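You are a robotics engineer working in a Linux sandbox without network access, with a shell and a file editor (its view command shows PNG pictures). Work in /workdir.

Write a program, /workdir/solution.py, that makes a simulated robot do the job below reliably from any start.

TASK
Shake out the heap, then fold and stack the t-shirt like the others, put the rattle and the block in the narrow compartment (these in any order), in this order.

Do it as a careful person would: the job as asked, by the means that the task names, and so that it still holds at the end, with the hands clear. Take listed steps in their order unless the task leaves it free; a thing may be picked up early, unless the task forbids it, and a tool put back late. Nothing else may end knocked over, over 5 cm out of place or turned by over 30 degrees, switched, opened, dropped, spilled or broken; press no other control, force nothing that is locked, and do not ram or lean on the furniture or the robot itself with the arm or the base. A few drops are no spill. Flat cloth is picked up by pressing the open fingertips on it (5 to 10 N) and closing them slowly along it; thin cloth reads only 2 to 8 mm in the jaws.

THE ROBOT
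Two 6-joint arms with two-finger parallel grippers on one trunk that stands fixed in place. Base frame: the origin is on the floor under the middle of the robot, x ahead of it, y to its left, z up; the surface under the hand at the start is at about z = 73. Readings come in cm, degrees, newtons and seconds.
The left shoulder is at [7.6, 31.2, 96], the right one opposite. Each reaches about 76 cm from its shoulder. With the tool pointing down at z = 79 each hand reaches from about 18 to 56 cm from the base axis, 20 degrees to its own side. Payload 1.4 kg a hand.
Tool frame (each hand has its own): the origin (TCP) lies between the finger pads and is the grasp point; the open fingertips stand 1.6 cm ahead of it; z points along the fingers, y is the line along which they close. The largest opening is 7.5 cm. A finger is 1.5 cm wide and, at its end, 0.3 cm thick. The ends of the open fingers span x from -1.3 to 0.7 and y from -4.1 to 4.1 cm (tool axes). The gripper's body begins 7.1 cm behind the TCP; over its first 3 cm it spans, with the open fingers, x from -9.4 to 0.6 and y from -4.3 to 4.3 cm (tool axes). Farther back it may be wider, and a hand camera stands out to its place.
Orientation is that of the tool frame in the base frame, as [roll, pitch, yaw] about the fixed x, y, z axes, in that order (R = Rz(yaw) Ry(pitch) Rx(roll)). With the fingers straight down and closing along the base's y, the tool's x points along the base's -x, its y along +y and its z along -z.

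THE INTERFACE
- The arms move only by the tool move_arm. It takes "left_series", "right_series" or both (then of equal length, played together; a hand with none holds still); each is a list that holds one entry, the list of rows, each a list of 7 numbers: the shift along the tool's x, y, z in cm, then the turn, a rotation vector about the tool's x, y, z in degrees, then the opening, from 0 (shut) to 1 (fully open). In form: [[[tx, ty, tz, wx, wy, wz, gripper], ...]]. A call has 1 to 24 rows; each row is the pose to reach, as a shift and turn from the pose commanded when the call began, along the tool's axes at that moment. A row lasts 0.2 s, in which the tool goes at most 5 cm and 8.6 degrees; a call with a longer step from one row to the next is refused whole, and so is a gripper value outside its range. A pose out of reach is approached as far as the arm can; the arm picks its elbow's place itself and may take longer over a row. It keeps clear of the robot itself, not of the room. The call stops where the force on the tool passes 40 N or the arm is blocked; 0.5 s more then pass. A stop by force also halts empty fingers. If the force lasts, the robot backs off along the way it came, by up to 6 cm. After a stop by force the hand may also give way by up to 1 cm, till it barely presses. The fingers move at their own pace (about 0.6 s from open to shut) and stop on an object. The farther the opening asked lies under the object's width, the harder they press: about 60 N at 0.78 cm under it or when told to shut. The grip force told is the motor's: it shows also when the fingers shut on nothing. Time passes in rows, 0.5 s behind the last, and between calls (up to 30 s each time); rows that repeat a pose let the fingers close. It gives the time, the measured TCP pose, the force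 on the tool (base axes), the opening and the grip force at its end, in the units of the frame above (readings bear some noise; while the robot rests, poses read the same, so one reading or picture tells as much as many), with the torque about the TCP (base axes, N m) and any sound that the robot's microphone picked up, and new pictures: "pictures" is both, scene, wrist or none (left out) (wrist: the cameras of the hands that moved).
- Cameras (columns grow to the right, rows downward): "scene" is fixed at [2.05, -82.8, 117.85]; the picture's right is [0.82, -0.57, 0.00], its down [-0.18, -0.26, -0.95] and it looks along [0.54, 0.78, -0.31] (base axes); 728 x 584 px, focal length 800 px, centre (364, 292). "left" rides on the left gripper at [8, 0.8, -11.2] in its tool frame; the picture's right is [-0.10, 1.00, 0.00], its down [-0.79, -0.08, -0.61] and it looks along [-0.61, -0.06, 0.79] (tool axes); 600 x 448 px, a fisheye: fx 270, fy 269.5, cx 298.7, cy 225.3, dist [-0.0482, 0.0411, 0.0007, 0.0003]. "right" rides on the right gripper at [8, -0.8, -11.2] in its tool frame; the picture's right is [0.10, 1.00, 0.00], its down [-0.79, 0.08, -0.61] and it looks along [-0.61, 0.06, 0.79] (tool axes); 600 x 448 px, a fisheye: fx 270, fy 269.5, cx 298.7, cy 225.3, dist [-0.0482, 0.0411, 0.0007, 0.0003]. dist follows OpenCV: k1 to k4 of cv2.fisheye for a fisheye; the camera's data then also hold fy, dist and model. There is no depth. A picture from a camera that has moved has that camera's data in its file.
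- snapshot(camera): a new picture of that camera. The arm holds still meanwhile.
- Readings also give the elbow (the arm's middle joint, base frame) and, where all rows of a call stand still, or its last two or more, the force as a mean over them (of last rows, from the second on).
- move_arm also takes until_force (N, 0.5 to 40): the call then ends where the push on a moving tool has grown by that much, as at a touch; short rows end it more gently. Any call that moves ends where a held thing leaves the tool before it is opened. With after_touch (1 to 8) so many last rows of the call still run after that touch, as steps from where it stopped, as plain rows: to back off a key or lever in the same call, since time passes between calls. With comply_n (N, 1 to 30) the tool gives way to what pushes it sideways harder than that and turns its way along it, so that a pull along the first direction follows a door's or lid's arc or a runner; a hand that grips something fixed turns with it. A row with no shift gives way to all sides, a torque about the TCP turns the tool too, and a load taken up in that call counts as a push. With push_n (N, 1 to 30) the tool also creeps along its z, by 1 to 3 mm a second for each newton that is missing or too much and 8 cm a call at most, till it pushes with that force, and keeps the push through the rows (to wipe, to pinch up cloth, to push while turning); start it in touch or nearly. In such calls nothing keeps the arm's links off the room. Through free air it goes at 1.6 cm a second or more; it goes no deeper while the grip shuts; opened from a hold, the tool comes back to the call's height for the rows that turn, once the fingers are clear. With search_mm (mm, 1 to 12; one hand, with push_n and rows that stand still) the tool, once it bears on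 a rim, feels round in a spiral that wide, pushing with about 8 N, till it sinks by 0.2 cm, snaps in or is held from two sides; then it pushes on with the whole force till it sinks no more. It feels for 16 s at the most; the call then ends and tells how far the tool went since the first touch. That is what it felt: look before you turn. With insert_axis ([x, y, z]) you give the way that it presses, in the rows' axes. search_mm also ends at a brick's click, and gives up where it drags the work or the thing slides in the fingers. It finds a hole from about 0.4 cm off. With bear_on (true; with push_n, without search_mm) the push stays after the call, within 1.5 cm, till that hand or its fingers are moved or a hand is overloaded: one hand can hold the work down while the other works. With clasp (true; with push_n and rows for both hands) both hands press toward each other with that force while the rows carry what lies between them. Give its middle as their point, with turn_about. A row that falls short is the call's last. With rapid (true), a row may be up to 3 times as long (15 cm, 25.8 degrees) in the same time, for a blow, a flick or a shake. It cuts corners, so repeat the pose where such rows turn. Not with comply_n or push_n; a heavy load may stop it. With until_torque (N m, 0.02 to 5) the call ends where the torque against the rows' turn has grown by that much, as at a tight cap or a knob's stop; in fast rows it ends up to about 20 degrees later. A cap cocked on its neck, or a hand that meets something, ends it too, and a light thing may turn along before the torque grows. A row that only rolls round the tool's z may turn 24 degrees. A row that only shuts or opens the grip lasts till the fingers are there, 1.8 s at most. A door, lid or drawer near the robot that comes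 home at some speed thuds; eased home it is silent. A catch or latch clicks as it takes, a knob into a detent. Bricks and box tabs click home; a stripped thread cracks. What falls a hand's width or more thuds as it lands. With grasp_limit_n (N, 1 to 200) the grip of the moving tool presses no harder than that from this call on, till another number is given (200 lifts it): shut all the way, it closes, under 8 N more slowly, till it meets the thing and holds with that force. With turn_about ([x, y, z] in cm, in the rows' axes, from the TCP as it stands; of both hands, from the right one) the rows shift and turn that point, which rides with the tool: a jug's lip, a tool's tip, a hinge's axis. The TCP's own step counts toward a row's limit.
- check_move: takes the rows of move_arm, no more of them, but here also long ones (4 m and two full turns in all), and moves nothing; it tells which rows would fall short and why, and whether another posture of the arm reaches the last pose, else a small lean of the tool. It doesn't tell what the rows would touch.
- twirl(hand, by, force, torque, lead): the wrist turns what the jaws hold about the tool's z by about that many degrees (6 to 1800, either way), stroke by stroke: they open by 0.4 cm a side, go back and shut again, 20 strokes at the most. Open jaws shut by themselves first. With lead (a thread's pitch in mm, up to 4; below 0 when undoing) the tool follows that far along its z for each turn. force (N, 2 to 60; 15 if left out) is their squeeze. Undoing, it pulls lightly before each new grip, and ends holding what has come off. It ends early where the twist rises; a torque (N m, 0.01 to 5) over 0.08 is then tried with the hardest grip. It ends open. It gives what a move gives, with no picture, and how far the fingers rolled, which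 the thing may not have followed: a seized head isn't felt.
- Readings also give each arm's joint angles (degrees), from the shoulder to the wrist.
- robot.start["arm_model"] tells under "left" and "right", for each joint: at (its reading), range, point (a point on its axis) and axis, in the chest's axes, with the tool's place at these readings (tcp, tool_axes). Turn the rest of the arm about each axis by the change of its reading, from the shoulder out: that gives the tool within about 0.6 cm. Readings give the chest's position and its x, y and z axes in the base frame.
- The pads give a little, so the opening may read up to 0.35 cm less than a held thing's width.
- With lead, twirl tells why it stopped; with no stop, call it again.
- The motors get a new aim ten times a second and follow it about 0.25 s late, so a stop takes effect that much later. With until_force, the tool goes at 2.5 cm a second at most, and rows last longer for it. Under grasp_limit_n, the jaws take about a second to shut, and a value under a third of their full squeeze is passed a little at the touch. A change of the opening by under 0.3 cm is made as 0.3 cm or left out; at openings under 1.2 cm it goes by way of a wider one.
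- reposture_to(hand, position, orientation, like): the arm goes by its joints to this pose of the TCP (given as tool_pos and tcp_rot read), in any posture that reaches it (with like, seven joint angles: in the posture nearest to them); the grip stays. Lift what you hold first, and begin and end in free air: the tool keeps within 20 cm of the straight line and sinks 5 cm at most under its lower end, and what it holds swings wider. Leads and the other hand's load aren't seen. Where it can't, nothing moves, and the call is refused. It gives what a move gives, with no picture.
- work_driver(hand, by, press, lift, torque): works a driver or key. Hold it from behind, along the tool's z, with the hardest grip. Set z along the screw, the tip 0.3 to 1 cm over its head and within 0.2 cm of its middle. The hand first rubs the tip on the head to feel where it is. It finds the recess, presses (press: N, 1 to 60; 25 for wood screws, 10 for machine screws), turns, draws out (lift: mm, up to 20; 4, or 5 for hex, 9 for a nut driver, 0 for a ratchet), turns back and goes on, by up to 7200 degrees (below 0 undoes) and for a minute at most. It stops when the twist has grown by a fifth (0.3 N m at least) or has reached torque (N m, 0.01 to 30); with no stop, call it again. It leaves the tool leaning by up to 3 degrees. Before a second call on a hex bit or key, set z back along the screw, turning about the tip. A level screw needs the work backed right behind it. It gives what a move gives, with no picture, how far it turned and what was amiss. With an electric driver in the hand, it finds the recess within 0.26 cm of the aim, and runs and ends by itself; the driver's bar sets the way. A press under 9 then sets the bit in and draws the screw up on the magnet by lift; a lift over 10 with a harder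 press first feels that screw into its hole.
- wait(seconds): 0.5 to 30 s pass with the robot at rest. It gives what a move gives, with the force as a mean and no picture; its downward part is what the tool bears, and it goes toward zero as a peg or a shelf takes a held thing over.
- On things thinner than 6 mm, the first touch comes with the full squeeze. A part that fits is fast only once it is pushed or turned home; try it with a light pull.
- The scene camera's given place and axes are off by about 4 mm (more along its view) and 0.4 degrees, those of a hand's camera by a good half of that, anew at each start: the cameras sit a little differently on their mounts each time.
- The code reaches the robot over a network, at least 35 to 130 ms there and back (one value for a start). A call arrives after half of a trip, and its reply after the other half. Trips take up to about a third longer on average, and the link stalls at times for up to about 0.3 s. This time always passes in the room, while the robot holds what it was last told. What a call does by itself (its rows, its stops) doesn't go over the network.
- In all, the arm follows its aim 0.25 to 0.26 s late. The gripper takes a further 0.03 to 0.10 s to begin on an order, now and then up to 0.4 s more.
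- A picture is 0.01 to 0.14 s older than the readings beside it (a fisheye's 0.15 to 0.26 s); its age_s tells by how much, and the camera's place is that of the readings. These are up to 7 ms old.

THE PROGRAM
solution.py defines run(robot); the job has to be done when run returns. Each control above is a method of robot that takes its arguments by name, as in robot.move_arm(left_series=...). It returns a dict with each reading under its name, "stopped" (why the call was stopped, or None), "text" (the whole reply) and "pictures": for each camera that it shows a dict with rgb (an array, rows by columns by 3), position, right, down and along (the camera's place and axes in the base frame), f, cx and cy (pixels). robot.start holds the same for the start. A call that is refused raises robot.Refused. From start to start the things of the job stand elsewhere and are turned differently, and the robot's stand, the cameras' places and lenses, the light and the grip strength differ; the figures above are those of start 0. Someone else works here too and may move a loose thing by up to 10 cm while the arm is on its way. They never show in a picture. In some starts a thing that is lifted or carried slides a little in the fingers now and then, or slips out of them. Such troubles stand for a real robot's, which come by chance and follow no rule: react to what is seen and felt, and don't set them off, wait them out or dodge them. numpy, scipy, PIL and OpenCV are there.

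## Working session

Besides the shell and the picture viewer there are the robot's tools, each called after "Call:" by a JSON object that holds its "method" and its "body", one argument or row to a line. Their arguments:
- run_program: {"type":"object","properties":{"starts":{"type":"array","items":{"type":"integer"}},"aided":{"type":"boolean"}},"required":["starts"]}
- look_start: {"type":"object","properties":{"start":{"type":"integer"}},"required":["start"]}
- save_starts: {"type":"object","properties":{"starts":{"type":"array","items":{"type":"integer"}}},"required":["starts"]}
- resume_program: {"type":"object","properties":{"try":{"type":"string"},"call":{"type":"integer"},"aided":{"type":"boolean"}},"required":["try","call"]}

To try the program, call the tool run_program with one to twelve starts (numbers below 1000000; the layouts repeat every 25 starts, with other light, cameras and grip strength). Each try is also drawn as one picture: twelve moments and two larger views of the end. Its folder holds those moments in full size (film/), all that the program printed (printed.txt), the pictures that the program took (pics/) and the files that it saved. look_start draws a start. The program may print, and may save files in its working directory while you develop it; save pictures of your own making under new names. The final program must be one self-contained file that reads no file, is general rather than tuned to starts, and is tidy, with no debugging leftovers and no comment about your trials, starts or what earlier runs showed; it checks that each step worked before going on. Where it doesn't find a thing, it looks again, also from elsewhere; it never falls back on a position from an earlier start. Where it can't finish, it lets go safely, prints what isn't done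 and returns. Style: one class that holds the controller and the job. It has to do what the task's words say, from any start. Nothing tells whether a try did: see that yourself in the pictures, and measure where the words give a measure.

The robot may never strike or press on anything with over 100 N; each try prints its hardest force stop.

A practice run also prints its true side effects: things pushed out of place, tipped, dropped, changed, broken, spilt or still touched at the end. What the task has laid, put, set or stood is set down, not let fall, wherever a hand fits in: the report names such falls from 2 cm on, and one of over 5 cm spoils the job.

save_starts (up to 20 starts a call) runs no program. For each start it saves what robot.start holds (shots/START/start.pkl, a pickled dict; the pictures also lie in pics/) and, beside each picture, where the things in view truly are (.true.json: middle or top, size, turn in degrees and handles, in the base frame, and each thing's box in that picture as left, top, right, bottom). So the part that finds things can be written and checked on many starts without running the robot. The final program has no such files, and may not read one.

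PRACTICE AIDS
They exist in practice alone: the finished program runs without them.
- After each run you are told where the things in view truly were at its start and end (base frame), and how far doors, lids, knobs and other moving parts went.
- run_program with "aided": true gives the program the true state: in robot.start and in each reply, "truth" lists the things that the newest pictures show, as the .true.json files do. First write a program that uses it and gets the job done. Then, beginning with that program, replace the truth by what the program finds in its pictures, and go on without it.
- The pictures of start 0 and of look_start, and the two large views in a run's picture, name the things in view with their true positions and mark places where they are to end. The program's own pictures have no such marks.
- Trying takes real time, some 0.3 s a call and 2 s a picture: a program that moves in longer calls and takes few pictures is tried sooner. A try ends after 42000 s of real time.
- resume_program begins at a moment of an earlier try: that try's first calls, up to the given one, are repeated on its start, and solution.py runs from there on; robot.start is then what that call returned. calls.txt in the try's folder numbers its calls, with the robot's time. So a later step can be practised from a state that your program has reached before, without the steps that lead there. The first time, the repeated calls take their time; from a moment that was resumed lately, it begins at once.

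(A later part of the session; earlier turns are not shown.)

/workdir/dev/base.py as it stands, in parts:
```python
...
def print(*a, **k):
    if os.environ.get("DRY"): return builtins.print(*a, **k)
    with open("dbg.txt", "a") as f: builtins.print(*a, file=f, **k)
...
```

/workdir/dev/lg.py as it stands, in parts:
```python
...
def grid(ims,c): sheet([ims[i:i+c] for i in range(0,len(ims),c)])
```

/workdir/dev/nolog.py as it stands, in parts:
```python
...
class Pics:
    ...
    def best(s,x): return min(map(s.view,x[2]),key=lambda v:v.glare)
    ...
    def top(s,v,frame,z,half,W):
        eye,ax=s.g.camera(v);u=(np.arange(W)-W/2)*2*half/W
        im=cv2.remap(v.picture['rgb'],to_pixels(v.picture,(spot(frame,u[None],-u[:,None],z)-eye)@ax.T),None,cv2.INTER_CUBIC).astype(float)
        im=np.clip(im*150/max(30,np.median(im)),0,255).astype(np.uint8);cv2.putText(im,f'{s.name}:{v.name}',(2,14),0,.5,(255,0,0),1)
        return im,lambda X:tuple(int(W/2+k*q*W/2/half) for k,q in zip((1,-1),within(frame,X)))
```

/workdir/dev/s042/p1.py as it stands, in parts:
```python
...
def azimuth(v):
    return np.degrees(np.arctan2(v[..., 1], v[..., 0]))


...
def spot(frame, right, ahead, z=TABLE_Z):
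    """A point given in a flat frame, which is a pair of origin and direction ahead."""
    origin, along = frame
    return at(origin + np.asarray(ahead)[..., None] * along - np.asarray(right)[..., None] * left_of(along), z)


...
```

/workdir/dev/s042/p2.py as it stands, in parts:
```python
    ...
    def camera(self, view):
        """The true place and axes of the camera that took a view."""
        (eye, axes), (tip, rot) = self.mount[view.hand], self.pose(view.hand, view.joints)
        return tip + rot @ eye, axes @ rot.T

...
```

```bash
cd /workdir/dev; cat s/p3.py | sed -n 1,420p
```

```text
    # ---- Planning ----

    @staticmethod
    def spare_reach(hand, points, closing=None, limit=74.0):
        """How much farther or nearer points could lie: for carrying, or for a pinch that closes along a direction."""
        out = at(points - ROOT[hand], 0)
        if closing is not None:
            limit = 52 + 15.5 * np.minimum(np.abs((unit(out) * left_of(closing)).sum(-1)) + 0.2, 1)
        return np.min([limit - length(out), length(out) - 19, outside(points, *BEAM_OUTLINE) - 7], 0)

    def plan_tray(self, bundle):
        """Where the tray has to stand for both hands to reach its pile, and how strained that is."""
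        shifts = np.stack(combinations(np.arange(-24, 45, 1.5), np.arange(-24, 49, 1.5), [0]), 1)
        tray = self.tray[0] + shifts, toward(max(azimuth(self.tray[1]), min(azimuth(bundle[1]) - 45, -10)))
        rim = corners(*tray, TRAY_SIZE)
        margins = [self.spare_reach(hand, spot(tray, -6.2 * SIDE[hand], PILE_IN_TRAY + ahead), limit=limit)
                   for hand in HANDS for ahead, limit in ((11.5, 74.5), (-5, 72))]
        margins += [58 - length(spot(tray, TOYS["rattle"].place, COMPARTMENT_IN_TRAY) - ROOT["right"]),
                    outside(spot(tray, 0, PILE_IN_TRAY), *BEAM_OUTLINE) - 14,
                    5 - outside(rim, *self.table, TABLE_SIZE).max(0), self.from_wall(rim).min(0),
                    outside(rim, *bundle, PILE_SIZE).min(0) - 2.5,
                    outside(corners(*bundle, PILE_SIZE)[:, None], *tray, TRAY_SIZE).min(0) - 2.5]
        cost = strain(margins) + 0.01 * length(shifts)
        return cost.min(), (tray[0][cost.argmin()], tray[1])

    def plan_shirt(self):
        """Where to lay the shirt: the middle of its hem and the direction of its collar."""
        right, ahead, angle = combinations(np.arange(-36, 25, 1.5), np.arange(-8, 7, 1.0), range(110, 261, 5))
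        along = toward(angle)
        shirt = spot(self.table, right, ahead, 0) - 19 * along, along
        edge = spot(shirt, *SHIRT.T[..., None])
        margins = [1.5 - outside(edge, *self.table, TABLE_SIZE).max(0), self.from_wall(edge).min(0) - 2.5,
                   self.from_wall(spot(shirt, 0, -4)) - 2,
                   -outside(spot(shirt, 0, 39), *self.table, TABLE_SIZE),
                   outside(edge, *BEAM_OUTLINE).min(0) - 3,
                   self.spare_reach("left", spot(shirt, 3, 6), limit=70),
                   self.spare_reach("right", spot(shirt, 16, 30), limit=71),
                   (220 - angle + azimuth(spot(shirt, -6, 18) - ROOT["right"])) / 4]
        for hand in HANDS:
            side = SIDE[hand]
            cuff = 23 * side - 1.6
            margins += [self.spare_reach(hand, spot(shirt, cuff, -1), limit=78),
                        self.from_wall(spot(shirt, cuff, -1)),
                        self.spare_reach(hand, spot(shirt, cuff, 25), limit=70),
                        self.spare_reach(hand, spot(shirt, 6 * side, 3.3), limit=70.5)]
            margins += [self.spare_reach(hand, spot(shirt, 6 * side + x, y), along) for x, y in ((0, 18), (-2, 36))]
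            margins += [np.max([self.spare_reach(either, point, left_of(along)) for either in HANDS], 0)
                        for point in (spot(shirt, 21 * side, 27), spot(shirt, 14 * side, 4.5))]
        moving_tray = np.minimum(strain([outside(edge, *self.tray, TRAY_SIZE).min(0) - 4]), 1)
        cost = strain(margins) + moving_tray + 0.004 * np.abs(angle - 180)
        best = np.argsort(cost)[:60]
        cost = cost[best] + [self.plan_tray((shirt[0][i] + 9.5 * along[i], along[i]))[0] for i in best]
        return shirt[0][best[cost.argmin()]], along[best[cost.argmin()]]

    def plan_aside(self, shirt):
        """The nearest place along the table at which the tray leaves the fingers room around the shirt."""
        tray = self.tray[0] - np.outer([0, *range(5, 26)], left_of(self.table[1])), self.tray[1]
        gap = outside(spot(shirt, *SHIRT.T[..., None]), *tray, TRAY_SIZE).min(0)
        enough = (gap > 8) | (gap[0] > 5) | (outside(tray[0], *self.table, TABLE_SIZE) > -14) | (gap == gap[-1])
        return tray[0][enough.argmax()], tray[1]

    # ---- The shirt ----

    def lower(self, goals):
        """Come down on the table from above, till the fingertips press with a few newtons."""
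        rows = {}
        for hand, (tip, _) in goals.items():
            out = at(tip - ROOT[hand], 0)
            beyond = min(2.7, 0.047 * length(out)) * (UP + 0.6 * unit(out))
            descent = np.r_[np.outer([4, 1.8, 0.9, 0.4, 0], UP), -np.outer([0.25, 0.7, 1], beyond)]
            tips = at(tip, TABLE_Z + 0.2) + descent
            readings = self.room(hand, tips, np.array([self.pose(hand)[1]] * len(tips)))[0]
            rows[hand] = [(ROOT[hand] + tip, rot) for tip, rot in map(forward, readings)]
        self.send(rows)
        for hand in goals:
            if self.reading[hand + "_force"][2] > 22:
                self.send({hand: [rows[hand][-3]]})

    def pinch_poses(self, grips, opening, lean):
        """Poses for grips, and their cost. A grip is (point, way inward, closing azimuth, slack).

        With a way of unit length the inner fingertip comes down on the point; with a short one the jaws' middle does.
        """
        outward = {hand: -grip[1] * opening * JAWS / 2 for hand, grip in grips.items()}
        rots, cost = self.choose({hand: self.level(at(point, TABLE_Z + 0.2), closing, slack, lean, outward[hand])
                                  for hand, (point, _, closing, slack) in grips.items()})
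        poses = {hand: (grips[hand][0] + rot[:, 1] * (rot[:, 1] @ outward[hand]), rot) for hand, rot in rots.items()}
        return poses, cost

    def pinch(self, grips, opening, lean, least=0.14):
        """Pinch cloth, and again farther in where the jaws hold less than they should. Returns the hands' poses."""
        goals, cost = self.pinch_poses(grips, opening, lean)
        if cost > NO_ROOM:
            raise RuntimeError("the shirt is out of reach")
        self.opening.update(dict.fromkeys(grips, opening))
        self.reach({hand: (at(tip, TABLE_Z + 7.5), rot) for hand, (tip, rot) in goals.items()})
        empty = list(grips)
        for again in range(3):
            if again:
                self.opening.update(dict.fromkeys(empty, opening))
                goals.update({hand: (goals[hand][0] + 0.8 * unit(grips[hand][1]), goals[hand][1]) for hand in empty})
                self.trace([{hand: (at(goals[hand][0], TABLE_Z + 5), goals[hand][1]) for hand in empty}])
            self.lower({hand: goals[hand] for hand in empty})
            self.jaws(empty, 0.0)
            empty = [hand for hand in grips if self.width(hand) < least * (1 - again / 5)]
            if not empty:
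                return {hand: (at(tip, TABLE_Z + 0.5), rot) for hand, (tip, rot) in goals.items()}
        raise RuntimeError("the cloth could not be pinched")

    def shake(self, hands, swing):
        """Swing the hands quickly to and fro."""
        self.send({hand: [(self.aim[hand][0] + k * swing, self.aim[hand][1]) for k in (1, -1, 1, -1, 0)]
                   for hand in hands}, rapid=True)

    def release(self, ways, opening):
        """Open the jaws and draw each hand out of the cloth, along its way as far as it can, and then up."""
        self.jaws(ways, opening)
        try:
            self.trace([{hand: (self.pose(hand)[0] + way + unit(way) * more + rise * UP, self.pose(hand)[1])
                         for hand, way in ways.items()} for more, rise in ((0, 0.8), (2, 3.5), (2, 10))], 3)
        except RuntimeError:
            self.shift(ways, 10 * UP - sum(ways.values()) / len(ways))
        self.shake_off(ways)

    def shake_off(self, hands):
        """Make sure that no cloth clings to the raised fingers."""
        for _ in range(4):
            self.jaws(hands, 0.0)
            hands = [hand for hand in hands if self.width(hand) > 0.05]
            if not hands:
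                return
            self.jaws(hands, 0.75)
            self.shake(hands, 6 * UP)
        raise RuntimeError("the cloth clings to a finger")

    def turn_over(self, held, targets, height, tilt):
        """Carry pinched cloth in an arc to its targets, or else back. Returns the direction in which it went."""
        way = unit(at(sum(targets[hand] - held[hand][0] for hand in held), 0))
        try:
            self.trace([{hand: (tip + (targets[hand] - tip) * (1 - np.cos(t)) / 2 + height * np.sin(t) * UP,
                                about(left_of(way) * tilt * t / np.pi) @ rot) for hand, (tip, rot) in held.items()}
                        for t in np.linspace(0, np.pi, 9)[1:]], 2.8)
        except RuntimeError:
            if max(length(self.measured(hand) - targets[hand]) for hand in held) > 3:
                self.trace([{hand: (tip + rise * UP, rot) for hand, (tip, rot) in held.items()}
                            for rise in (4, 1)], 2.8)
                raise
        return way

    def pass_over(self, grip, pull):
        """With the right hand, draw a piece of the shirt toward the left one, which can't reach it."""
        tip, rot = self.pinch({"right": grip}, 0.45, 10)["right"]
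        self.trace([{"right": (tip + pull * t + 1.2 * UP, rot)} for t in (0.2, 1)], 2.5)
        self.release({"right": 1.5 * unit(pull)}, 0.4)

    def heap_grips(self, heading, slack):
        """Grips on the two tips that stick out farthest from the heap, about along a heading from right to left."""
        cloth = self.see_cloth(ring(at(self.heap, 75), 16), 74, ["right"])
        angles = np.arange(-slack, slack + 1, 2)
        ways = toward(heading + angles)
        way = ways[np.argmax(np.ptp(cloth @ ways.T, axis=0) - (angles / 35) ** 2)]
        left, right = farthest(cloth, way), farthest(cloth, -way)
        way = unit(left - right)
        cuff = cloth[length(cloth - left - 1.7 * left_of(way)) < 3].mean(0) - 0.5 * way
        inward = -toward(azimuth(way) + 22)
        return {"left": (cuff, inward, azimuth(inward), 90),
                "right": (right + 1.75 * way - 0.45 * left_of(way), 0.1 * way, azimuth(way) + 80, 45)}

    def pick_heap(self):
        """Take the heap by both sleeves, after drawing it over by the left one if the left hand can't reach that."""
        grips = self.heap_grips(azimuth(self.table[1]) + 108, 60)
        for _ in range(2):
            cuff, inward, _, _ = grips["left"]
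            if length(cuff - ROOT["left"]) < 65:
                break
            pull = unit(unit(at(ROOT["left"] - cuff, 0)) - 0.5 * inward) * (length(cuff - ROOT["left"]) - 59)
            self.pass_over(grips["left"], pull)
            self.heap = self.heap + pull / 2
            grips = self.heap_grips(azimuth(cuff + pull / 2 - grips["right"][0]), 12)
        held = self.pinch(grips, 0.55, 15, 0.17)
        self.heap = None
        return held

    def pick_sleeves(self, shirt):
        """Take a badly laid shirt by its outermost ends on the table, to shake it out once more."""
        cloth, grips = self.see_shirt(shirt), {}
        along = self.face_hem(cloth, shirt)[1]
        cloth = cloth[(outside(cloth, *self.table, TABLE_SIZE) < 0) & (cloth @ along > np.median(cloth @ along) - 3)]
        for hand in HANDS:
            out = spot((0, along), 0.97 * SIDE[hand], 0.26, 0)
            grips[hand] = cloth[length(cloth - farthest(cloth, out)) < 3.7].mean(0), -out, azimuth(out), 90
        return self.pinch(grips, 0.55, 15)

    def shake_out(self, held, shirt):
        """Hold the shirt up by its sleeves, shake it, and lay it down from the hem to the shoulders."""
        span, middle = held["left"][0] - held["right"][0], (held["left"][0] + held["right"][0]) / 2
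        across = -left_of(shirt[1])
        swivel = wrap(azimuth(across) - azimuth(span))
        rots = {hand: tool(azimuth(rot[:, 1]) - 98 + swivel, 10) for hand, (_, rot) in held.items()}

        def station(half, ahead, z, *more):
            tips = {hand: self.within_reach(hand, spot(shirt, half * SIDE[hand] - 1.6, ahead, z)) for hand in HANDS}
            best, _ = self.choose({hand: self.bent(hand, [tip + shift for shift in (0, *more)], rots[hand], across)
                                   for hand, tip in tips.items()})
            return {hand: (tips[hand], best[hand]) for hand in HANDS}

        rise = [{hand: (at(middle + (spot(shirt, 0, 21) - middle) * t, z)
                        + SIDE[hand] * max(half, length(span) / 2) * toward(azimuth(span) + swivel * t),
                        turn("z", swivel * t) @ held[hand][1]) for hand in HANDS}
                for t, z, half in ((0, 84, 0), (0.3, 97, 13.5), (0.7, 105, 16))]
        swing = 4 * shirt[1]
        self.trace(rise + [station(max(19, length(span) / 2), 21, 109), station(23, 21, 109, swing, -swing)])
        half = length(self.measured("left") - self.measured("right")) / 2
        self.shake(HANDS, swing)
        laying = (-3, 103.5), (-2.3, 99), (1.5, 90.7), (15.5, 77), (24.5, 74)
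        self.trace([station(half, ahead, z) for ahead, z in laying], 3.5)
        if min(map(self.width, HANDS)) < 0.05:
            raise RuntimeError("a sleeve slipped out of the fingers")
        self.release({hand: 0.3 * SIDE[hand] * across for hand in HANDS}, 0.5)

    def see_shirt(self, shirt, z=73.5):
        return self.see_cloth(spot(shirt, *SHIRT.T), z)

    @staticmethod
    def face_hem(cloth, shirt):
        """The shirt's frame, turned square to its hem if the outline shows that as a long straight edge."""
        ways = toward(azimuth(shirt[1]) + np.arange(-36, 37, 2))
        ahead = cloth @ ways.T
        widths = (ahead < ahead.min(0) + 3).sum(0) / (3 * CELLS_PER_CM ** 2)
        return shirt[0], ways[widths.argmax()] if widths.max() > 22 else shirt[1]

    @staticmethod
    def align(cloth, frame, levels):
        """A frame moved to the cloth's rear end, and midway between its sides as they run at these levels."""
        for _ in range(2):
            x, y = within(frame, cloth)
            rear = np.percentile(y[np.abs(x - np.median(x)) < 8], 0.7)
            levels = [level for level in levels if np.any(np.abs(y - rear - level) < 0.5)]
            middles = [np.percentile(x[np.abs(y - rear - level) < 0.5], [0, 100]).mean() for level in levels]
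            slope = np.clip(np.polyfit(levels, middles, 1)[0], -0.12, 0.12)
            offset = np.median(middles - slope * np.array(levels))
            frame = spot(frame, offset, rear, 0), unit(frame[1] - left_of(frame[1]) * slope)
        return frame

    def brush(self, shirt, strokes, deeper):
        """Hold the shirt down near its hem with the left hand, and sweep its flaps open with the right."""
        yaw, lean = combinations(range(-120, 121, 10), range(18, 47, 4))
        cost = 0.3 * np.abs(yaw) + np.abs(lean - 42)
        hold = spot(shirt, 3, 5.5, TABLE_Z + 0.2)
        points = {"left": nearer(hold, ROOT["left"], 66.5), "right": spot(shirt, *strokes[0].start, strokes[0].z)}
        if length(points["left"] - hold) > 4.5:
            raise RuntimeError("the shirt lies out of the left hand's reach")
        sideways = {hand: tool(azimuth(shirt[1]) + 100 * SIDE[hand] + yaw, lean) for hand in HANDS}
        rots, _ = self.choose({hand: ([point, point + 6 * UP], sideways[hand], cost) for hand, point in points.items()})
        self.opening = dict.fromkeys(HANDS, 0.0)
        self.reach({hand: (points[hand] + 6 * UP, rots[hand]) for hand in HANDS})
        self.lower({"left": (points["left"], rots["left"])})
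        with suppress(RuntimeError):
            for stroke in strokes:
                stations = [{"right": (spot(shirt, *place, stroke.z - deeper + rise), rots["right"])}
                            for place, rises in ((stroke.start, (5, 0.8, 0)), (stroke.end, (0, 6))) for rise in rises]
                self.trace(stations[:2], 3.5)
                self.trace(stations[2:], 2.5)
        self.trace([{"right": (spot(shirt, *place, TABLE_Z + 8), rots["right"])}
                    for place in (strokes[-1].end, (-8, 27))])
        self.shift(["left"], 9 * UP)

    def covers(self, cloth, shirt, places, slack=0.5):
        """Whether there is cloth at these places of the shirt's frame, as far as they lie on the table."""
        points = spot(shirt, *np.transpose(places))
        on_table = outside(points, *self.table, TABLE_SIZE) < -1
        return all(length(cloth - point).min() < slack for point in points[on_table])

    def smooth(self, shirt):
        """Stroke the laid shirt toward its collar and its sleeves till it lies open. Returns its frame."""
        cloth, strokes = self.see_shirt(shirt), STROKES[:3]
        if not self.covers(cloth, shirt, [(8, 8), (-8, 8), (8, 18), (-8, 18)]):
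            raise RuntimeError("the shirt did not fall open")
        shirt = self.align(cloth, shirt, range(3, 15))
        for deeper, slack in ((0, 0.5), (0.15, 2), (0.25, 3.5)):
            self.brush(shirt, strokes, deeper)
            cloth = self.see_shirt(shirt)
            shirt = self.align(cloth, self.face_hem(cloth, shirt), range(3, 19))
            if not self.covers(cloth, shirt, [(11, 3), (-11, 3), (11, 16), (-11, 16)]):
                break
            strokes = [stroke for stroke in STROKES if not self.covers(cloth, shirt, stroke.opens, slack)]
            if not strokes:
                return shirt
        raise RuntimeError("the shirt does not lie open")

    def spread(self, planned):
        """Shake the shirt out and lay it flat. Returns its frame."""
        self.shake_out(self.pick_heap() if self.heap is not None else self.pick_sleeves(planned), planned)
        return self.smooth(planned)

    def fold_edge(self, point, inward, target, opening, height):
        """Fold an edge of the shirt over, with the hand that gets at it best."""
        grip = point, inward, azimuth(inward), 30
        costs = {hand: self.pinch_poses({hand: grip}, opening, 10)[1] + abs(length(target - ROOT[hand]) - 40)
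                 for hand in HANDS}
        hand = min(HANDS, key=costs.get)
        way = self.turn_over(self.pinch({hand: grip}, opening, 10), {hand: target}, height, 48)
        self.release({hand: way * (1 + height / 6)}, 0.3)

    @staticmethod
    def face_collar(cloth, shirt):
        """The shirt's frame, turned toward the notch of its collar if the outline shows that."""
        x, y = within(shirt, cloth)
        places, span = np.arange(-4, 4.1, 0.25), np.arange(-6, 6.1, 0.25)
        top = np.array([[np.max(y[np.abs(x - place - step) < 0.2], initial=0) for step in span] for place in places])
        (slopes, _), misfit = np.polyfit(span, (top - np.interp(np.abs(span), *COLLAR_OUTLINE.T)).T, 1, full=True)[:2]
        best = misfit.argmin()
        offset = places[best] if misfit[best] < 0.08 * len(span) and abs(slopes[best]) < 0.25 else -1
        return shirt[0], unit(36 * shirt[1] - offset * left_of(shirt[1]))

    def fold_sleeve(self, shirt, cloth, side):
        """Carry a sleeve across the chest, which folds that side of the shirt in."""
        out = spot((0, shirt[1]), 0.97 * side, -0.26, 0)
        chest = (np.abs(within(shirt, cloth)[1] - 27) < 2) & (outside(cloth, *self.table, TABLE_SIZE) < -1.5)
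        point = farthest(cloth[chest], out, 2) - 2.6 * out
        x, y = within(shirt, point)
        crease, slant, z = (8.8, 2.8, 75.8) if side > 0 else (-8.6, 2.3, 75.2)
        self.fold_edge(point, -out, spot(shirt, 2 * crease - x, y + slant, z), 0.5, 0.7 * (abs(x) - 8))

    def fold_hem(self, strip, cloth, side):
        """Fold in a corner of the hem that has not come over with the sleeve."""
        x, y = within(strip, cloth)
        edge, out = np.max(side * x[y < 13]), -side * left_of(strip[1])
        level = max(4.5, y[(y < 13) & (side * x > min(8.3, edge - 1.5))].mean())
        point = farthest(cloth[np.abs(y - level) < 0.7], out) - 3.2 * out
        travel = np.interp(edge, [9, 10.5, 11.7, 13.5], [4, 4.9, 6.3, 7.2])
        self.fold_edge(point, -out, at(point - travel * out, 74.6), 0.7, 3.5)

    def fold_sides(self, shirt):
        """Fold in the sleeves, then the sides near the hem, till a straight strip is left. Returns its points."""
        for step in range(8):
            cloth = self.see_shirt(shirt, 73.8)
            x, y = within(shirt, cloth)
            if np.ptp(y) < 31 or abs(y.min()) > 6:
                raise RuntimeError("the shirt is crumpled")
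            chest = x[np.abs(y - 26) < 3]
            sleeves = [side for side in (-1, 1) if np.max(side * chest) > 14]
            widths = {side: np.percentile(side * (x[y < y.min() + 13] - chest.mean()), 99.7) for side in (1, -1)}
            wider, slack = max(widths, key=widths.get), 0.8 * max(0, step - 3)
            if sleeves:
                self.fold_sleeve(self.face_collar(cloth, shirt), cloth, sleeves[0])
            elif max(widths[wider] - 10.5, sum(widths.values()) - 17.3) > slack:
                self.fold_hem((spot(shirt, chest.mean(), y.min()), shirt[1]), cloth, wider)
            else:
                return cloth
        raise RuntimeError("the shirt's sides stick out")

    @staticmethod
    def axis(cloth, along):
        """The frame at the rear end of an oblong of cloth, and its length."""
        for _ in range(2):
            y = cloth @ along
            rear, front = cloth[y < y.min() + 7.5].mean(0), cloth[y > y.max() - 7.5].mean(0)
            along = unit(front - rear)
        y = (cloth - rear) @ along
        return (rear + along * y.min(), along), np.ptp(y)

    @staticmethod
    def end_grips(cloth, frame, insets, level, margin, toe):
        """Grips on an oblong's rear corners, a margin inside its sides at this level, turned in by the angle toe."""
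        x, y = within(frame, cloth)
        sides, grips = np.percentile(x[np.abs(y - level) < 0.5], [0, 100]) + [margin, -margin], {}
        for hand, side, inset in zip(HANDS, sides, insets):
            closing = azimuth(frame[1]) - toe * SIDE[hand]
            grips[hand] = spot(frame, side, y[np.abs(x - side) < 0.5].min() + inset), toward(closing), closing, 30
        return grips

    def fold(self, shirt):
        """Fold the sides in and the shoulders onto the hem, so that the collar shows. Returns the bundle's frame."""
        for again in range(3):
            cloth = self.fold_sides(shirt)
            top = self.align(cloth, (shirt[0], -shirt[1]), range(7, 33))
            grips = self.end_grips(cloth, top, (3.8, 3.8), 5.3, 2.2, 20)
            if again == 2 or self.pinch_poses({"left": grips["left"]}, 0.65, 33)[1] < NO_ROOM / 2:
                break
            pull = unit(at(ROOT["left"] - grips["left"][0], 0))
            self.pass_over((grips["left"][0], -pull, azimuth(pull), 90), 4 * pull)
        held = self.pinch(grips, 0.65, 33, 0.19)
        size = within(top, cloth)[1].max()
        x, y = within(top, np.array([held[hand][0] for hand in HANDS]))
        targets = spot(top, 1.02 * x + 0.2, 14.6 + size / 2 - np.maximum(y - y.min() - 1.5, 0), 76.2)
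        way = self.turn_over(held, dict(zip(HANDS, targets)), 11, 0)
        self.release(dict.fromkeys(HANDS, 3.3 * way + 0.3 * UP), 0.4)
        return spot(top, 0, size - PILE_SIZE[0] / 2), top[1]

    def see_bundle(self, bundle, z):
        return self.see_cloth(at(corners(*bundle, PILE_SIZE + 6), z), z)

    def stack(self, bundle, pile):
        """Lift the bundle by the corners of its fold and lay it on the pile, collar first."""
        cloth = self.see_bundle(bundle, 74.5)
        fold, size = self.axis(cloth, bundle[1])
        if abs(size - PILE_SIZE[0]) > 6 or outside(cloth, *self.tray, TRAY_SIZE).min() < -2:
            raise RuntimeError("no folded shirt lies beside the tray")
        held = self.pinch(self.end_grips(cloth, fold, (4.4, 4.7), 3.5, 2.5, 0), 0.9, 33, 0.5)
        hang, across = 15.5, left_of(pile[1])
        sides = {hand: within(fold, self.measured(hand))[0] for hand in HANDS}
        swivel = wrap(azimuth(pile[1]) - azimuth(fold[1]))
        lift = [{hand: (tip + fold[1] * hang * ahead + rise * UP, rot) for hand, (tip, rot) in held.items()}
                for ahead, rise in ((0.07, 0.42 * hang), (0.34, 0.82 * hang), (0.8, hang), (0.5, hang + 9.5))]
        lay = [{hand: self.within_reach(hand, spot(pile, sides[hand] - 0.5, 10.35 - hang * np.cos(t) + np.sin(t) ** 2,
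                                                   79 + 0.93 * hang * np.sin(t))) for hand in HANDS}
               for t in np.radians([85, 70, 50, 30, 15, 0])]
        rots, _ = self.choose({hand: self.bent(hand, [lay[-1][hand], lay[-3][hand]], turn("z", swivel) @ rot, across)
                               for hand, (_, rot) in held.items()})
        start, end = spot(fold, 0, 1.2 + 0.5 * hang), spot(pile, 0, 12)
        frames = {t: (start + (end - start) * t, toward(azimuth(fold[1]) + swivel * t)) for t in (0.33, 0.67, 1)}
        carry = [{hand: (spot(frame, sides[hand], 0, 83.6 + hang - t),
                         about(t * rotation_vector(rots[hand] @ rot.T)) @ rot) for hand, (_, rot) in held.items()}
                 for t, frame in frames.items()]
        self.trace(lift + carry, 3)
        self.trace([{hand: (tips[hand], rots[hand]) for hand in HANDS} for tips in lay], 2.5)
        self.settle(lay[-1])
        self.release({hand: 0.6 * SIDE[hand] * across - 1.8 * pile[1] for hand in HANDS}, 0.45)
        self.stacked = True
```

```bash
cd /workdir/dev; cat s/p3.py | sed -n 420,820p
```

```text
        self.stacked = True

    @staticmethod
    def pushes(cloth, edge, again):
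        """Start and end points for pushing in what sticks out ahead of an edge of the pile, given as a flat frame."""
        x, y = within(edge, cloth)
        beyond = {place: np.max(y[np.abs(x - place) < 2.6], initial=0) for place in (-7, -2.3, 2.3, 7)}
        z = PILE_Z - 0.6
        return [(spot(edge, place, out + 2, z), spot(edge, place, 0.2 - 0.6 * again, z + 0.5 * again))
                for place, out in beyond.items() if out > 0.8]

    def tuck(self, pushes):
        """Push an edge of the shirt in with the shut fingers of the hand that gets at it best."""
        yaw, lean = combinations(range(0, 360, 15), range(1, 46, 4))
        points = [*pushes[0], *pushes[-1], pushes[-1][0] + 7 * UP, pushes[0][0] + 7 * UP]
        costs = {hand: np.abs(lean - 13) + abs(length(points[0] - ROOT[hand]) - 40) for hand in HANDS}
        choices = [self.choose({hand: (points, tool(yaw, lean), costs[hand])}) for hand in HANDS]
        rots, cost = min(choices, key=lambda choice: choice[1])
        if cost < 200:
            [(hand, rot)] = rots.items()
            self.opening[hand] = 0.0
            self.reach({hand: (points[-1], rot)})
            way = [start + (end - start) * t + rise * UP for start, end in pushes
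                   for t, rise in ((0, 3), (0, 0.6), (0, 0), (0.8, 0), (1, 0), (0.4, 0.3), (0.2, 3))]
            self.trace([{hand: (tip, rot)} for tip in way + [way[-1] + 4 * UP]], 1.5)

    def square_up(self, pile):
        """Push in the edges of the stacked shirt that stick out over those of the pile."""
        offset = pile[0] - self.tray[0]
        for again in range(4):
            view = self.find_tray()
            pile = self.tray[0] + offset, pile[1]
            off = outside(GRID, *pile, PILE_SIZE)
            [mask] = self.from_above(view, PILE_Z + 1.2, view.cloth)
            cloth = GRID[grown(off < 0, morph(mask & (off < 8), cv2.MORPH_OPEN, 1))]
            if len(cloth) < 100 * CELLS_PER_CM ** 2:
                raise RuntimeError("the shirt is not on the pile")
            ways = toward(azimuth(pile[1]) + np.array([-90, 90, 0, 180]))
            edges = [(pile[0] + way * half, way) for way, half in zip(ways, PILE_SIZE[[1, 1, 0, 0]] / 2)]
            overhangs = np.array([within(edge, cloth)[1].max() for edge in edges])
            lopsided = overhangs > overhangs[[1, 0, 3, 2]] + 1
            wanted = (overhangs > 1.2 + 0.15 * again) & (lopsided | (again == 0))
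            todo = [self.pushes(cloth, edge, again) for edge, push in zip(edges, wanted) if push]
            if again == 3 or not any(todo):
                break
            for pushes in filter(None, todo):
                with suppress(*self.troubles):
                    self.attempt(self.tuck, pushes, tries=1)
        if np.abs(overhangs).max() > 2.5:
            raise RuntimeError("the shirt's edges are off those of the pile")

    # ---- The tray ----

    def find_tray(self):
        """Look at the tray afresh. Returns the view of it."""
        view = self.view_of(at(corners(*self.tray, TRAY_SIZE + 6), RIM_Z), ["right"])
        tray = self.see_tray([view]) or self.see_tray(self.survey())
        if tray is None:
            raise RuntimeError("the tray is not in view")
        self.tray = tray[0], tray[1] * np.sign(tray[1] @ self.tray[1])
        return view

    @staticmethod
    def under_beam(tray):
        """How far the pile in a tray lies under the robot's beam, which is too low for the shirt on top of it."""
        return overlap((spot(tray, 0, PILE_IN_TRAY), tray[1], PILE_SIZE), BEAM_OUTLINE)

    @staticmethod
    def displacement(tray, other):
        """How far apart two places of the tray are, by its middle or by the pile in it, whichever is more."""
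        return np.maximum(*(length(spot(tray, 0, ahead) - spot(other, 0, ahead)) for ahead in (0, PILE_IN_TRAY)))

    def clear_of_beam(self, tray, leeway, swivel=0):
        """A place for the tray, within a leeway and a swivel of the given one, that keeps the pile off the beam."""
        share, angle, twist = combinations(np.linspace(0, 1, 25), range(0, 360, 10),
                                           np.linspace(-1, 1, 19) if swivel else [0])
        moved = tray[0] + leeway * share[:, None] * toward(angle), toward(azimuth(tray[1]) + swivel * twist)
        shift = self.displacement(moved, tray)
        cost = (2 * shift + 0.15 * swivel * np.abs(twist) + 2.5 * leeway * share ** 6 + 0.4 * swivel * twist ** 6
                + 15 * np.maximum(self.under_beam(moved) + 1, 0) ** 2
                + 40 * np.maximum(1.2 - self.from_wall(corners(*moved, TRAY_SIZE)).min(0), 0))
        best = np.argmin(np.where(shift < leeway + 0.01, cost, np.inf))
        return moved[0][best], moved[1][best]

    def plan_return(self):
        """Where the tray is to end, and where it would have to for the shirt to lie squarely on the pile."""
        goal = self.clear_of_beam(self.home, 4.4, 27.5)
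        return goal, self.clear_of_beam(goal, 1.4, 5) if self.under_beam(goal) > 0 else goal

    def shirt_place(self, pile):
        """Where on the pile the shirt is to lie: a little off it, if that is needed to clear the beam."""
        goal, wanted = self.plan_return()
        right, ahead = within((spot(goal, 0, PILE_IN_TRAY), goal[1]), spot(wanted, 0, PILE_IN_TRAY))
        return spot(pile, right, ahead), turn("z", azimuth(wanted[1]) - azimuth(goal[1])) @ pile[1]

    def tray_path(self, start, goal):
        """Places of the tray on a way that bends round the robot's beam, with the detour in turn that suits it best."""
        shift, swivel, paths = goal[0] - start[0], wrap(azimuth(goal[1]) - azimuth(start[1])), []
        times = np.linspace(0, 1, 4 + int(length(shift) / 4))
        for detour in np.array([0, -1, 1, -2, 2]) * length(shift):
            path = [self.clear_of_beam((start[0] + shift * t, toward(azimuth(start[1]) + swivel * t + detour * bow)),
                                       1.5 * length(shift) * bow) for t, bow in zip(times, times * (1 - times))]
            between = [((a[0] + b[0]) / 2, unit(a[1] + b[1])) for a, b in zip(path, path[1:])]
            paths.append((max(0, *map(self.under_beam, path + between)) + 0.012 * abs(detour), path))
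        return min(paths, key=lambda path: path[0])[1]

    def slide_tray(self, goal):
        """Slide the tray by a side of its rim."""
        shift, swivel = goal[0] - self.tray[0], wrap(azimuth(goal[1]) - azimuth(self.tray[1]))
        path, options = self.tray_path(self.tray, goal), []
        for right, ahead in ((-12.1, 13.5), (12.1, 13.5), (-12.1, 4), (12.1, 4), (-12.1, -7), (12.1, -7)):
            tips = [spot(tray, right, ahead, 74.3) for tray in path]
            points, rots, cost = self.level(tips[0], azimuth(self.tray[1]) + 90, 0, 10)
            cost = cost + self.crowding("right", [tips[-1], tips[-1] + 7 * UP], turn("z", swivel) @ rots)
            rots, cost = self.choose({"right": (points, rots, cost)})
            lever = abs((tips[0] - self.tray[0]) @ left_of(unit(shift)))
            cost += lever + (ahead < 9) * (15 + 100 * self.stacked) + 10 * (right > 0)
            if self.heap is not None:
                cost += 30 * max(0, 17 - length(tips[0] - self.heap))
            options.append((cost, tips, rots["right"]))
        cost, tips, rot = min(options, key=lambda option: option[0])
        if cost > NO_ROOM:
            raise RuntimeError("the tray is out of reach")
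        self.opening["right"] = 0.42
        self.reach({"right": (tips[0] + 9 * UP, rot)})
        self.trace([{"right": (tips[0] + 3 * UP, rot)}], 3)
        self.settle({"right": tips[0] + 3 * UP})
        self.shift(["right"], -3 * UP, step=1.5)
        self.jaws(["right"], 0.0)
        if 0.3 < self.width("right") < 1.5:
            self.tray = None
            try:
                turns = turn("z", [azimuth(along) - azimuth(path[0][1]) for _, along in path])
                self.trace([{"right": pose} for pose in zip(tips[1:], turns[1:] @ rot)], 2)
                self.settle({"right": at(tips[-1], self.measured("right")[2])})
            finally:
                self.tray = goal[0] + at(self.measured("right") - tips[-1], 0), goal[1]
        self.jaws(["right"], 0.33)
        self.shift(["right"], 9 * UP)

    def bring_tray(self, goal, tolerance):
        """Slide the tray till it is seen at the goal, aiming off by small misses that recur. Returns the last view."""
        aim = goal
        for slides in range(5):
            if slides:
                self.slide_tray(aim)
            view = self.find_tray()
            shift, swivel = goal[0] - self.tray[0], goal[1] - self.tray[1]
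            miss = max(length(shift), 15 * length(swivel))
            if miss < tolerance * (1 + slides / 5):
                return view
            if slides > 1 and miss < 1.5:
                aim = aim[0] + 0.8 * shift, unit(aim[1] + 0.8 * swivel)
        raise RuntimeError("the tray did not get to its place")

    # ---- The toys ----

    def toy_grips(self, name, hand):
        """Fingertip points, rotations and costs of the ways in which a hand can take a toy."""
        middle, along = self.toys[name]
        sides, rolls = ((0, 180), (-20, 0, 20)) if name == "rattle" else ((0, 90, 180, 270), (0,))
        side, off, lean, roll = combinations(sides, range(-40, 41, 10), range(-20, 65, 7), rolls)
        yaw = azimuth(along) + side + off
        rots = about(toward(yaw) * roll[:, None]) @ tool(yaw, lean)
        spans = rots[:, :, 1] * TOYS[name].opening * JAWS / 2
        tips = at(middle + 1.2 * rots[:, :, 2], np.maximum(TOYS[name].grip_z, TABLE_Z + 0.15 + np.abs(spans[:, 2:])))
        cost = (0.5 * np.abs(lean - 10) + off ** 2 / 20 + np.abs(roll)
                + self.crowding(hand, [tips, hover(tips, rots), tips + 8 * UP], rots))
        fingers = middle + np.array([spans, -spans])
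        cost += 60 * np.maximum(1.5 - np.abs(outside(fingers, *self.tray, TRAY_SIZE)).min(0), 0)
        for other in self.toys.keys() - {name}:
            cost += 60 * np.maximum(2 - outside(fingers, *self.toys[other], TOYS[other].size).min(0), 0)
        return tips, rots, cost

    def easiest(self, names):
        """The toy that a hand gets at best."""
        return min(names, key=lambda name: min(self.toy_grips(name, hand)[2].min() for hand in HANDS))

    def plan_carry(self, name, hand, places):
        """The best way for a hand to take a toy to one of the places (point, azimuths or None, cost).

        A plan holds its cost, the hand's poses for gripping and for letting go, and how the toy then lies.
        """
        tips, rots, cost = self.toy_grips(name, hand)
        best, plans = np.argsort(cost)[:60], []
        for place, angles, extra in places:
            grip, angle, roll = combinations(best, range(0, 360, 20) if angles is None else angles,
                                             (-20, -10, 0, 10, 20) if name == "rattle" else (0,))
            held_along = azimuth(rots[grip][:, :, 1]) - 90
            turns = about(toward(angle) * roll[:, None]) @ turn("z", angle - held_along)
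            down, there = place + turns @ (tips[grip] - self.toys[name][0])[..., None] @ [1], turns @ rots[grip]
            total = (cost[grip] + extra + np.abs(roll) + 100 * np.abs(there[:, 2, 1]) ** 2
                     + self.crowding(hand, [down, down + 10 * UP], there))
            i = total.argmin()
            plans.append(SimpleNamespace(cost=total[i], grip=(tips[grip[i]], rots[grip[i]]),
                                         down=(down[i], there[i]), result=(place, toward(angle[i]))))
        return min(plans, key=lambda plan: plan.cost)

    def search_toys(self, names):
        """Look over the table, stretch by stretch and from other places, till these toys are found."""
        for right in (-13, 13, -40, 40):
            if not set(names) <= self.toys.keys():
                self.toys.update(self.see_toys(self.view_of(ring(spot(self.table, right, 0), 22)), None))
        for sweep in (0, 1):
            if not set(names) <= self.toys.keys():
                self.note_toys(self.survey(sweep))

    def find_toy(self, name):
        """Look for a toy where it was last known to be, and then everywhere."""
        last = self.toys.pop(name, None)
        if last is not None:
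            self.toys.update(self.see_toys(self.view_of(ring(last[0], 17)), None))
        self.search_toys([name])
        if name not in self.toys:
            raise RuntimeError(f"the {name} was not found")

    def carry_toy(self, name, places):
        """Pick a toy up and set it down at one of the places."""
        for _ in range(5):
            plans = {hand: self.plan_carry(name, hand, places) for hand in HANDS}
            hand = min(HANDS, key=lambda hand: plans[hand].cost)
            if plans[hand].cost > NO_ROOM:
                raise RuntimeError(f"the {name} is out of reach")
            tip, rot = plans[hand].grip
            self.opening[hand] = 1.0
            self.reach({hand: (hover(tip, rot), rot)})
            seen = self.see_toys(self.look([hand])[0], None).get(name)
            if seen is None or length(seen[0] - self.toys[name][0]) > 3:
                self.find_toy(name)
                continue
            self.toys[name] = seen
            plan = self.plan_carry(name, hand, places)
            if plan.cost < NO_ROOM and self.take_toy(name, hand, *plan.grip):
                break
            self.find_toy(name)
        else:
            raise RuntimeError(f"the {name} could not be picked up")
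        tip, rot = plan.down
        self.travel({hand: (at(tip, max(81, self.ground(tip, 12) + 5)), rot)}, 81.5)
        self.toys[name] = plan.result
        self.set_down(hand, tip, rot)

    def set_down(self, hand, tip, rot):
        """Lower a held toy in small steps till it bears the hand, and let it go."""
        self.trace([{hand: (tip + 4.5 * UP, rot)}], 3)
        self.settle({hand: tip + 4.5 * UP})
        free = max(0, self.measured(hand)[2] - self.pose(hand)[0][2])
        for drop in (2.7, 0.6, 0.6, 0.5, 0.4):
            self.shift([hand], -drop * UP, step=1.0)
            if self.measured(hand)[2] - self.pose(hand)[0][2] > free + 0.75:
                break
        self.jaws([hand], min(1.0, (self.width(hand) + 1.6) / JAWS))
        self.shift([hand], 2 * UP - 2 * rot[:, 2], 12 * UP - 2 * rot[:, 2], step=3)

    def take_toy(self, name, hand, tip, rot):
        """Grip a toy and lift it. Returns whether it is held."""
        self.opening[hand] = TOYS[name].opening
        near = (tip + hover(tip, rot)) / 2
        self.trace([{hand: (hover(tip, rot), rot)}, {hand: (near, rot)}])
        self.settle({hand: near})
        self.shift([hand], tip - near, step=1.0)
        if self.measured(hand)[2] < tip[2] + 2:
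            self.jaws([hand], 0.0)
        held = self.opening[hand] == 0 and abs(self.width(hand) - TOYS[name].width) < 0.6
        if not held:
            self.jaws([hand], TOYS[name].opening)
        self.shift([hand], 8 * UP, step=2)
        return held and self.width(hand) > 0.7

    def free_places(self, name, taken, wanted):
        """Places for a toy on the bare table, away from its edges and the taken rectangles, and near a point."""
        right, ahead = combinations(range(-52, 53, 2), range(-19, 18, 2))
        points = spot(self.table, right, ahead, MIDDLE_Z[name])
        taken = taken + [(*toy, TOYS[other].size) for other, toy in self.toys.items() if other != name]
        gap = np.min([outside(points, *area) for area in taken + [(*self.tray, TRAY_SIZE), BEAM_OUTLINE]], 0)
        brink = np.minimum(TABLE_SIZE[1] / 2 - np.abs(right), TABLE_SIZE[0] / 2 + ahead)
        places = []
        for hand in HANDS:
            cost = (15 * np.maximum(TOYS[name].size[0] / 2 + 5 - gap, 0) + 0.3 * length(points - wanted)
                    + 3 * np.maximum(np.abs(length(points - ROOT[hand]) - 38) - 12, 0)
                    + 0.4 * np.maximum(16 - brink, 0) ** 2)
            places += [(points[i], None, cost[i]) for i in np.argsort(cost)[:12:4]]
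        return places

    def make_room(self, shirt):
        """Set aside the toys that lie where the shirt or the tray will be, and the tray if it is in the way."""
        aside, near = self.plan_aside(shirt), self.plan_tray((spot(shirt, 0, 9.5), shirt[1]))[1]
        taken = [(spot(shirt, 0, 10), shirt[1], (20, 32)), (spot(shirt, 0, 28), shirt[1], (22, 48)),
                 (self.heap, self.table[1], (22, 24))]
        taken += [(*tray, TRAY_SIZE) for tray in self.tray_path(aside, near)]
        self.search_toys(TOYS)
        names = [name for name, toy in self.toys.items()
                 if min(outside(corners(*toy, TOYS[name].size), *area).min() for area in taken) < 3]
        while names:
            name = self.easiest(names)
            self.carry_toy(name, self.free_places(name, taken, self.toys[name][0]))
            names.remove(name)
        if length(aside[0] - self.tray[0]) > 3:
            self.bring_tray(aside, 2)

    def packed(self, name):
        """Whether a toy was last seen wholly inside the narrow compartment."""
        compartment = spot(self.tray, 0, COMPARTMENT_IN_TRAY), self.tray[1], (7.7, 23.4)
        ends = TOYS[name].size[:2] - 3.5
        return name in self.toys and outside(corners(*self.toys[name], ends), *compartment).max() < -0.5

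    def pack_toy(self, name):
        """Put a toy into the compartment, by way of the table between the arms if no hand reaches both."""
        swivels = np.array([90, -90] if name == "rattle" else [-30, -15, 0, 15, 30, 165, 180, 195])
        for _ in range(2):
            angles = azimuth(self.tray[1]) + swivels
            places = [(spot(self.tray, TOYS[name].place, COMPARTMENT_IN_TRAY, MIDDLE_Z[name] + 0.6), angles, 0)]
            if min(self.plan_carry(name, hand, places).cost for hand in HANDS) < 130:
                break
            self.carry_toy(name, self.free_places(name, [], ROOT["right"] + 38 * toward(40)))
        self.carry_toy(name, places)
        self.toys.update(self.see_toys(self.find_tray(), None))

    def pack_toys(self):
        """Put the toys that are still outside into the compartment, and check that both lie in it."""
        self.search_toys(TOYS)
        for _ in TOYS:
            loose = [name for name in self.toys if not self.packed(name)]
            if loose:
                self.pack_toy(self.easiest(loose))
        for name in TOYS:
            if not self.packed(name):
                raise RuntimeError(f"the {name} is not in the compartment")

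    # ---- The job ----

    def let_go(self):
        """Set down whatever the hands hold, open them and raise them."""
        holding = {hand: self.pose(hand) for hand in HANDS if self.opening[hand] == 0 and self.width(hand) > 0.01}
        if holding:
            with suppress(*self.troubles):
                self.trace([{hand: (at(tip, min(tip[2], self.ground(tip, 2) + 1.5)), rot)
                             for hand, (tip, rot) in holding.items()}], 2.5)
        for hand in holding:
            with suppress(*self.troubles):
                self.jaws([hand], min(1.0, (self.width(hand) + 2.5) / JAWS))
        for hand in HANDS:
            with suppress(*self.troubles):
                self.shift([hand], max(0, 82 - self.pose(hand)[0][2]) * UP, step=2.5)
            with suppress(*self.troubles):
                self.ease(hand)
        with suppress(*self.troubles):
            self.shift(HANDS, 7 * UP)

    def attempt(self, step, *arguments, tries=4):
        """Do a step; where it fails, let go and begin it anew."""
        for left in reversed(range(tries)):
            try:
                return step(*arguments)
            except self.troubles as trouble:
                print(f"Trouble in {step.__name__.replace('_', ' ')}: {trouble}.")
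                self.let_go()
                if not left:
                    raise

    def stack_shirt(self):
        """Shake out the heap, fold the shirt and lay it on the pile."""
        shirt = self.plan_shirt()
        self.attempt(self.make_room, shirt)
        bundle = self.attempt(self.fold, self.attempt(self.spread, shirt), tries=3)
        pile = self.see_pile(self.attempt(self.bring_tray, self.plan_tray(bundle)[1], 2))
        self.attempt(self.stack, bundle, self.shirt_place(pile), tries=3)
        self.attempt(self.square_up, pile, tries=2)

    def fill_compartment(self):
        self.attempt(self.find_tray, tries=2)
        self.attempt(self.pack_toys, tries=6)

    def return_tray(self):
        """Slide the tray back to where it stood, as far as the stack's height allows."""
        goal, wanted = self.plan_return()
        self.attempt(self.bring_tray, goal, min(1.3, 4.75 - self.displacement(goal, self.home)), tries=2)
        if self.stacked and self.under_beam(wanted) > 1.5:
            print("Not done: keeping the shirt clear of the robot (the tray's place lies under its beam).")

    def work(self):
        """Do the job part by part, and tell what is left undone."""
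        try:
            self.attempt(self.take_stock, tries=2)
        except self.troubles as trouble:
            print(f"Not done: the whole job ({trouble}).")
            return
        for part, what in ((self.stack_shirt, "folding and stacking the shirt neatly"),
                           (self.fill_compartment, "putting the toys in the compartment"),
                           (self.return_tray, "putting the tray back")):
            try:
                part()
            except self.troubles as trouble:
                print(f"Not done: {what} ({trouble}).")
                self.let_go()


def run(robot):
    GiftPacker(robot).work()
```

```bash
cd /workdir/dev; cat nolog.py; cat seq.py | head -30; cat ed.py; grep -n "def grid" -A8 *.py | head -30
```

```text
"""views of a run that has no log, from its own pictures"""
from lg import *
import json
START=Log('034','160').E[0]['r']
class Pics:
    def __init__(s,run,start):
        s.name=start;s.D=f'/workdir/runs/{run}_start{start}/pics/';g=s.g=GiftPacker(SimpleNamespace(start=START,Refused=KeyError))
        s.F=sorted(f for f in os.listdir(s.D) if f.endswith('.json') and 'scene' not in f and not f.startswith('000'));G=s.G=[]
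        for f in s.F:
            p=np.array(json.load(open(s.D+f))['position']);h=f[4:-5];last=next((x for x in G[::-1] if x[0]==h),None)
            if last and np.linalg.norm(last[1]-p)<.3 and int(f[:3])-int(last[2][-1][:3])==1: last[2].append(f)
            else: G.append((h,p,[f]))
        n=0
        while n<len(G)-1 and G[n][0]=='left' and G[n+1][0]=='right' and n<18: n+=2
        V=[s.best(x) for x in G[:n]];heap=g.calibrate(V)['heap'];g.table=g.see_table(V,heap);V+=[s.best(x) for x in G[n:n+3]];g.heap=g.calibrate(V)['heap'];g.table=g.see_table(V,heap)
        g.home=g.tray=g.see_tray([V[n]]) or g.see_tray(V);s.plan=g.plan_shirt();s.first=n+3
    def best(s,x): return min(map(s.view,x[2]),key=lambda v:v.glare)
    def view(s,f):
        g=s.g;p={k:np.array(v) if isinstance(v,list) else v for k,v in json.load(open(s.D+f)).items()};p['rgb']=cv2.imread(s.D+f[:-4]+'png')[...,::-1].copy();h=f[4:-5]
        eye,A=g.mount[h];rot=Rotation.from_matrix(np.array([p['right'],p['down'],p['along']]).T@A).as_matrix();tip=p['position']-rot@eye
        g.reading=dict(START,**{h+'_tool_pos':tip+rot@TCP,h+'_tcp_rot':Rotation.from_matrix(rot).as_euler('xyz',degrees=True),h+'_grip_width':0.0})
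        v=g.interpret(h,p);v.name=f[:-5];g.view_of=lambda *a:v;return v
    def top(s,v,frame,z,half,W):
        eye,ax=s.g.camera(v);u=(np.arange(W)-W/2)*2*half/W
        im=cv2.remap(v.picture['rgb'],to_pixels(v.picture,(spot(frame,u[None],-u[:,None],z)-eye)@ax.T),None,cv2.INTER_CUBIC).astype(float)
        im=np.clip(im*150/max(30,np.median(im)),0,255).astype(np.uint8);cv2.putText(im,f'{s.name}:{v.name}',(2,14),0,.5,(255,0,0),1)
        return im,lambda X:tuple(int(W/2+k*q*W/2/half) for k,q in zip((1,-1),within(frame,X)))
from lg import *
rows=[]
for a in sys.argv[1:]:
  L=Log(*a.split(':'));plan=L.rec('plan_shirt')[0]['out']
  N=[n for n in L.find('look') if any(k in L.M[n]['stage'] for k in ('smooth','fold','stack','pick_sleeves'))]
  for n,m in zip(N,N[1:]+[999]):
    st=L.M[n]['stage']
    if m==n+1: continue
    im,P=L.top(n,(spot(plan,0,19),plan[1]),73.8,28,380);cv2.putText(im,st[0],(2,30),0,.5,(255,0,0),1)
    for e in L.rec('pinch'):
        if n<e['n']<m:
            for h,g in e['args'][0].items(): cv2.circle(im,P(g[0]),4,(255,0,0),1);cv2.putText(im,'%.2f'%L.M[e['n']]['r'][h+'_grip_width'],P(g[0]),0,.4,(0,0,255),1)
    for e in L.rec('turn_over'):
        if n<e['n']<m:
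            for h,g in e['args'][1].items(): cv2.circle(im,P(g),3,(255,255,0),-1)
    rows.append(im)
grid(rows,5)
import glob
def rep(a,b,n=1):
    hits=[f for f in sorted(glob.glob('/workdir/dev/s/p?.py')) if a in open(f).read()]
    assert hits and (n==0 or sum(open(f).read().count(a) for f in hits)==n),('no unique match',a[:70],hits)
    for f in hits: t=open(f).read().replace(a,b);open(f,'w').write(t)
def fn(name,new):
    import re
    for f in sorted(glob.glob('/workdir/dev/s/p?.py')):
        L=open(f).read().split('\n')
        for i,l in enumerate(L):
            m=re.match(r'( *)def %s\('%name,l)
            if m:
                j=i+1
                while j<len(L) and (not L[j].strip() or L[j].startswith(m[1]+' ')): j+=1
                while not L[j-1].strip(): j-=1
                if '@staticmethod' in L[i-1]: i-=1
                open(f,'w').write('\n'.join(L[:i]+(new.strip('\n').split('\n') if new else [])+L[j+(not new):]));return
    raise Exception('no fn '+name)
lg.py:32:def grid(ims,c): sheet([ims[i:i+c] for i in range(0,len(ims),c)])
```

```bash
cd /workdir/dev; cat > sq2.py <<'E'
from nolog import *
ims=[]
for a in sys.argv[1:]:
    P=Pics(*a.split(':'))
    print(a,'plan',P.plan[0].round(1),azimuth(P.plan[1]).round(0))
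    for x in P.G[P.first:]:
        v=P.best(x);eye,ax=P.g.camera(v)
        if eye[2]<98: continue
        ims.append(P.top(v,(spot(P.plan,0,17),P.plan[1]),73.8,32,310)[0])
grid(ims,6)
E
python sq2.py 042:615; cp /tmp/v.png /tmp/a.png; python sq2.py 042:619; cp /tmp/v.png /tmp/b.png
```

```text
042:615 plan [63.6 -3.   0. ] -135.0
042:619 plan [62.7 -4.3  0. ] -135.0
```

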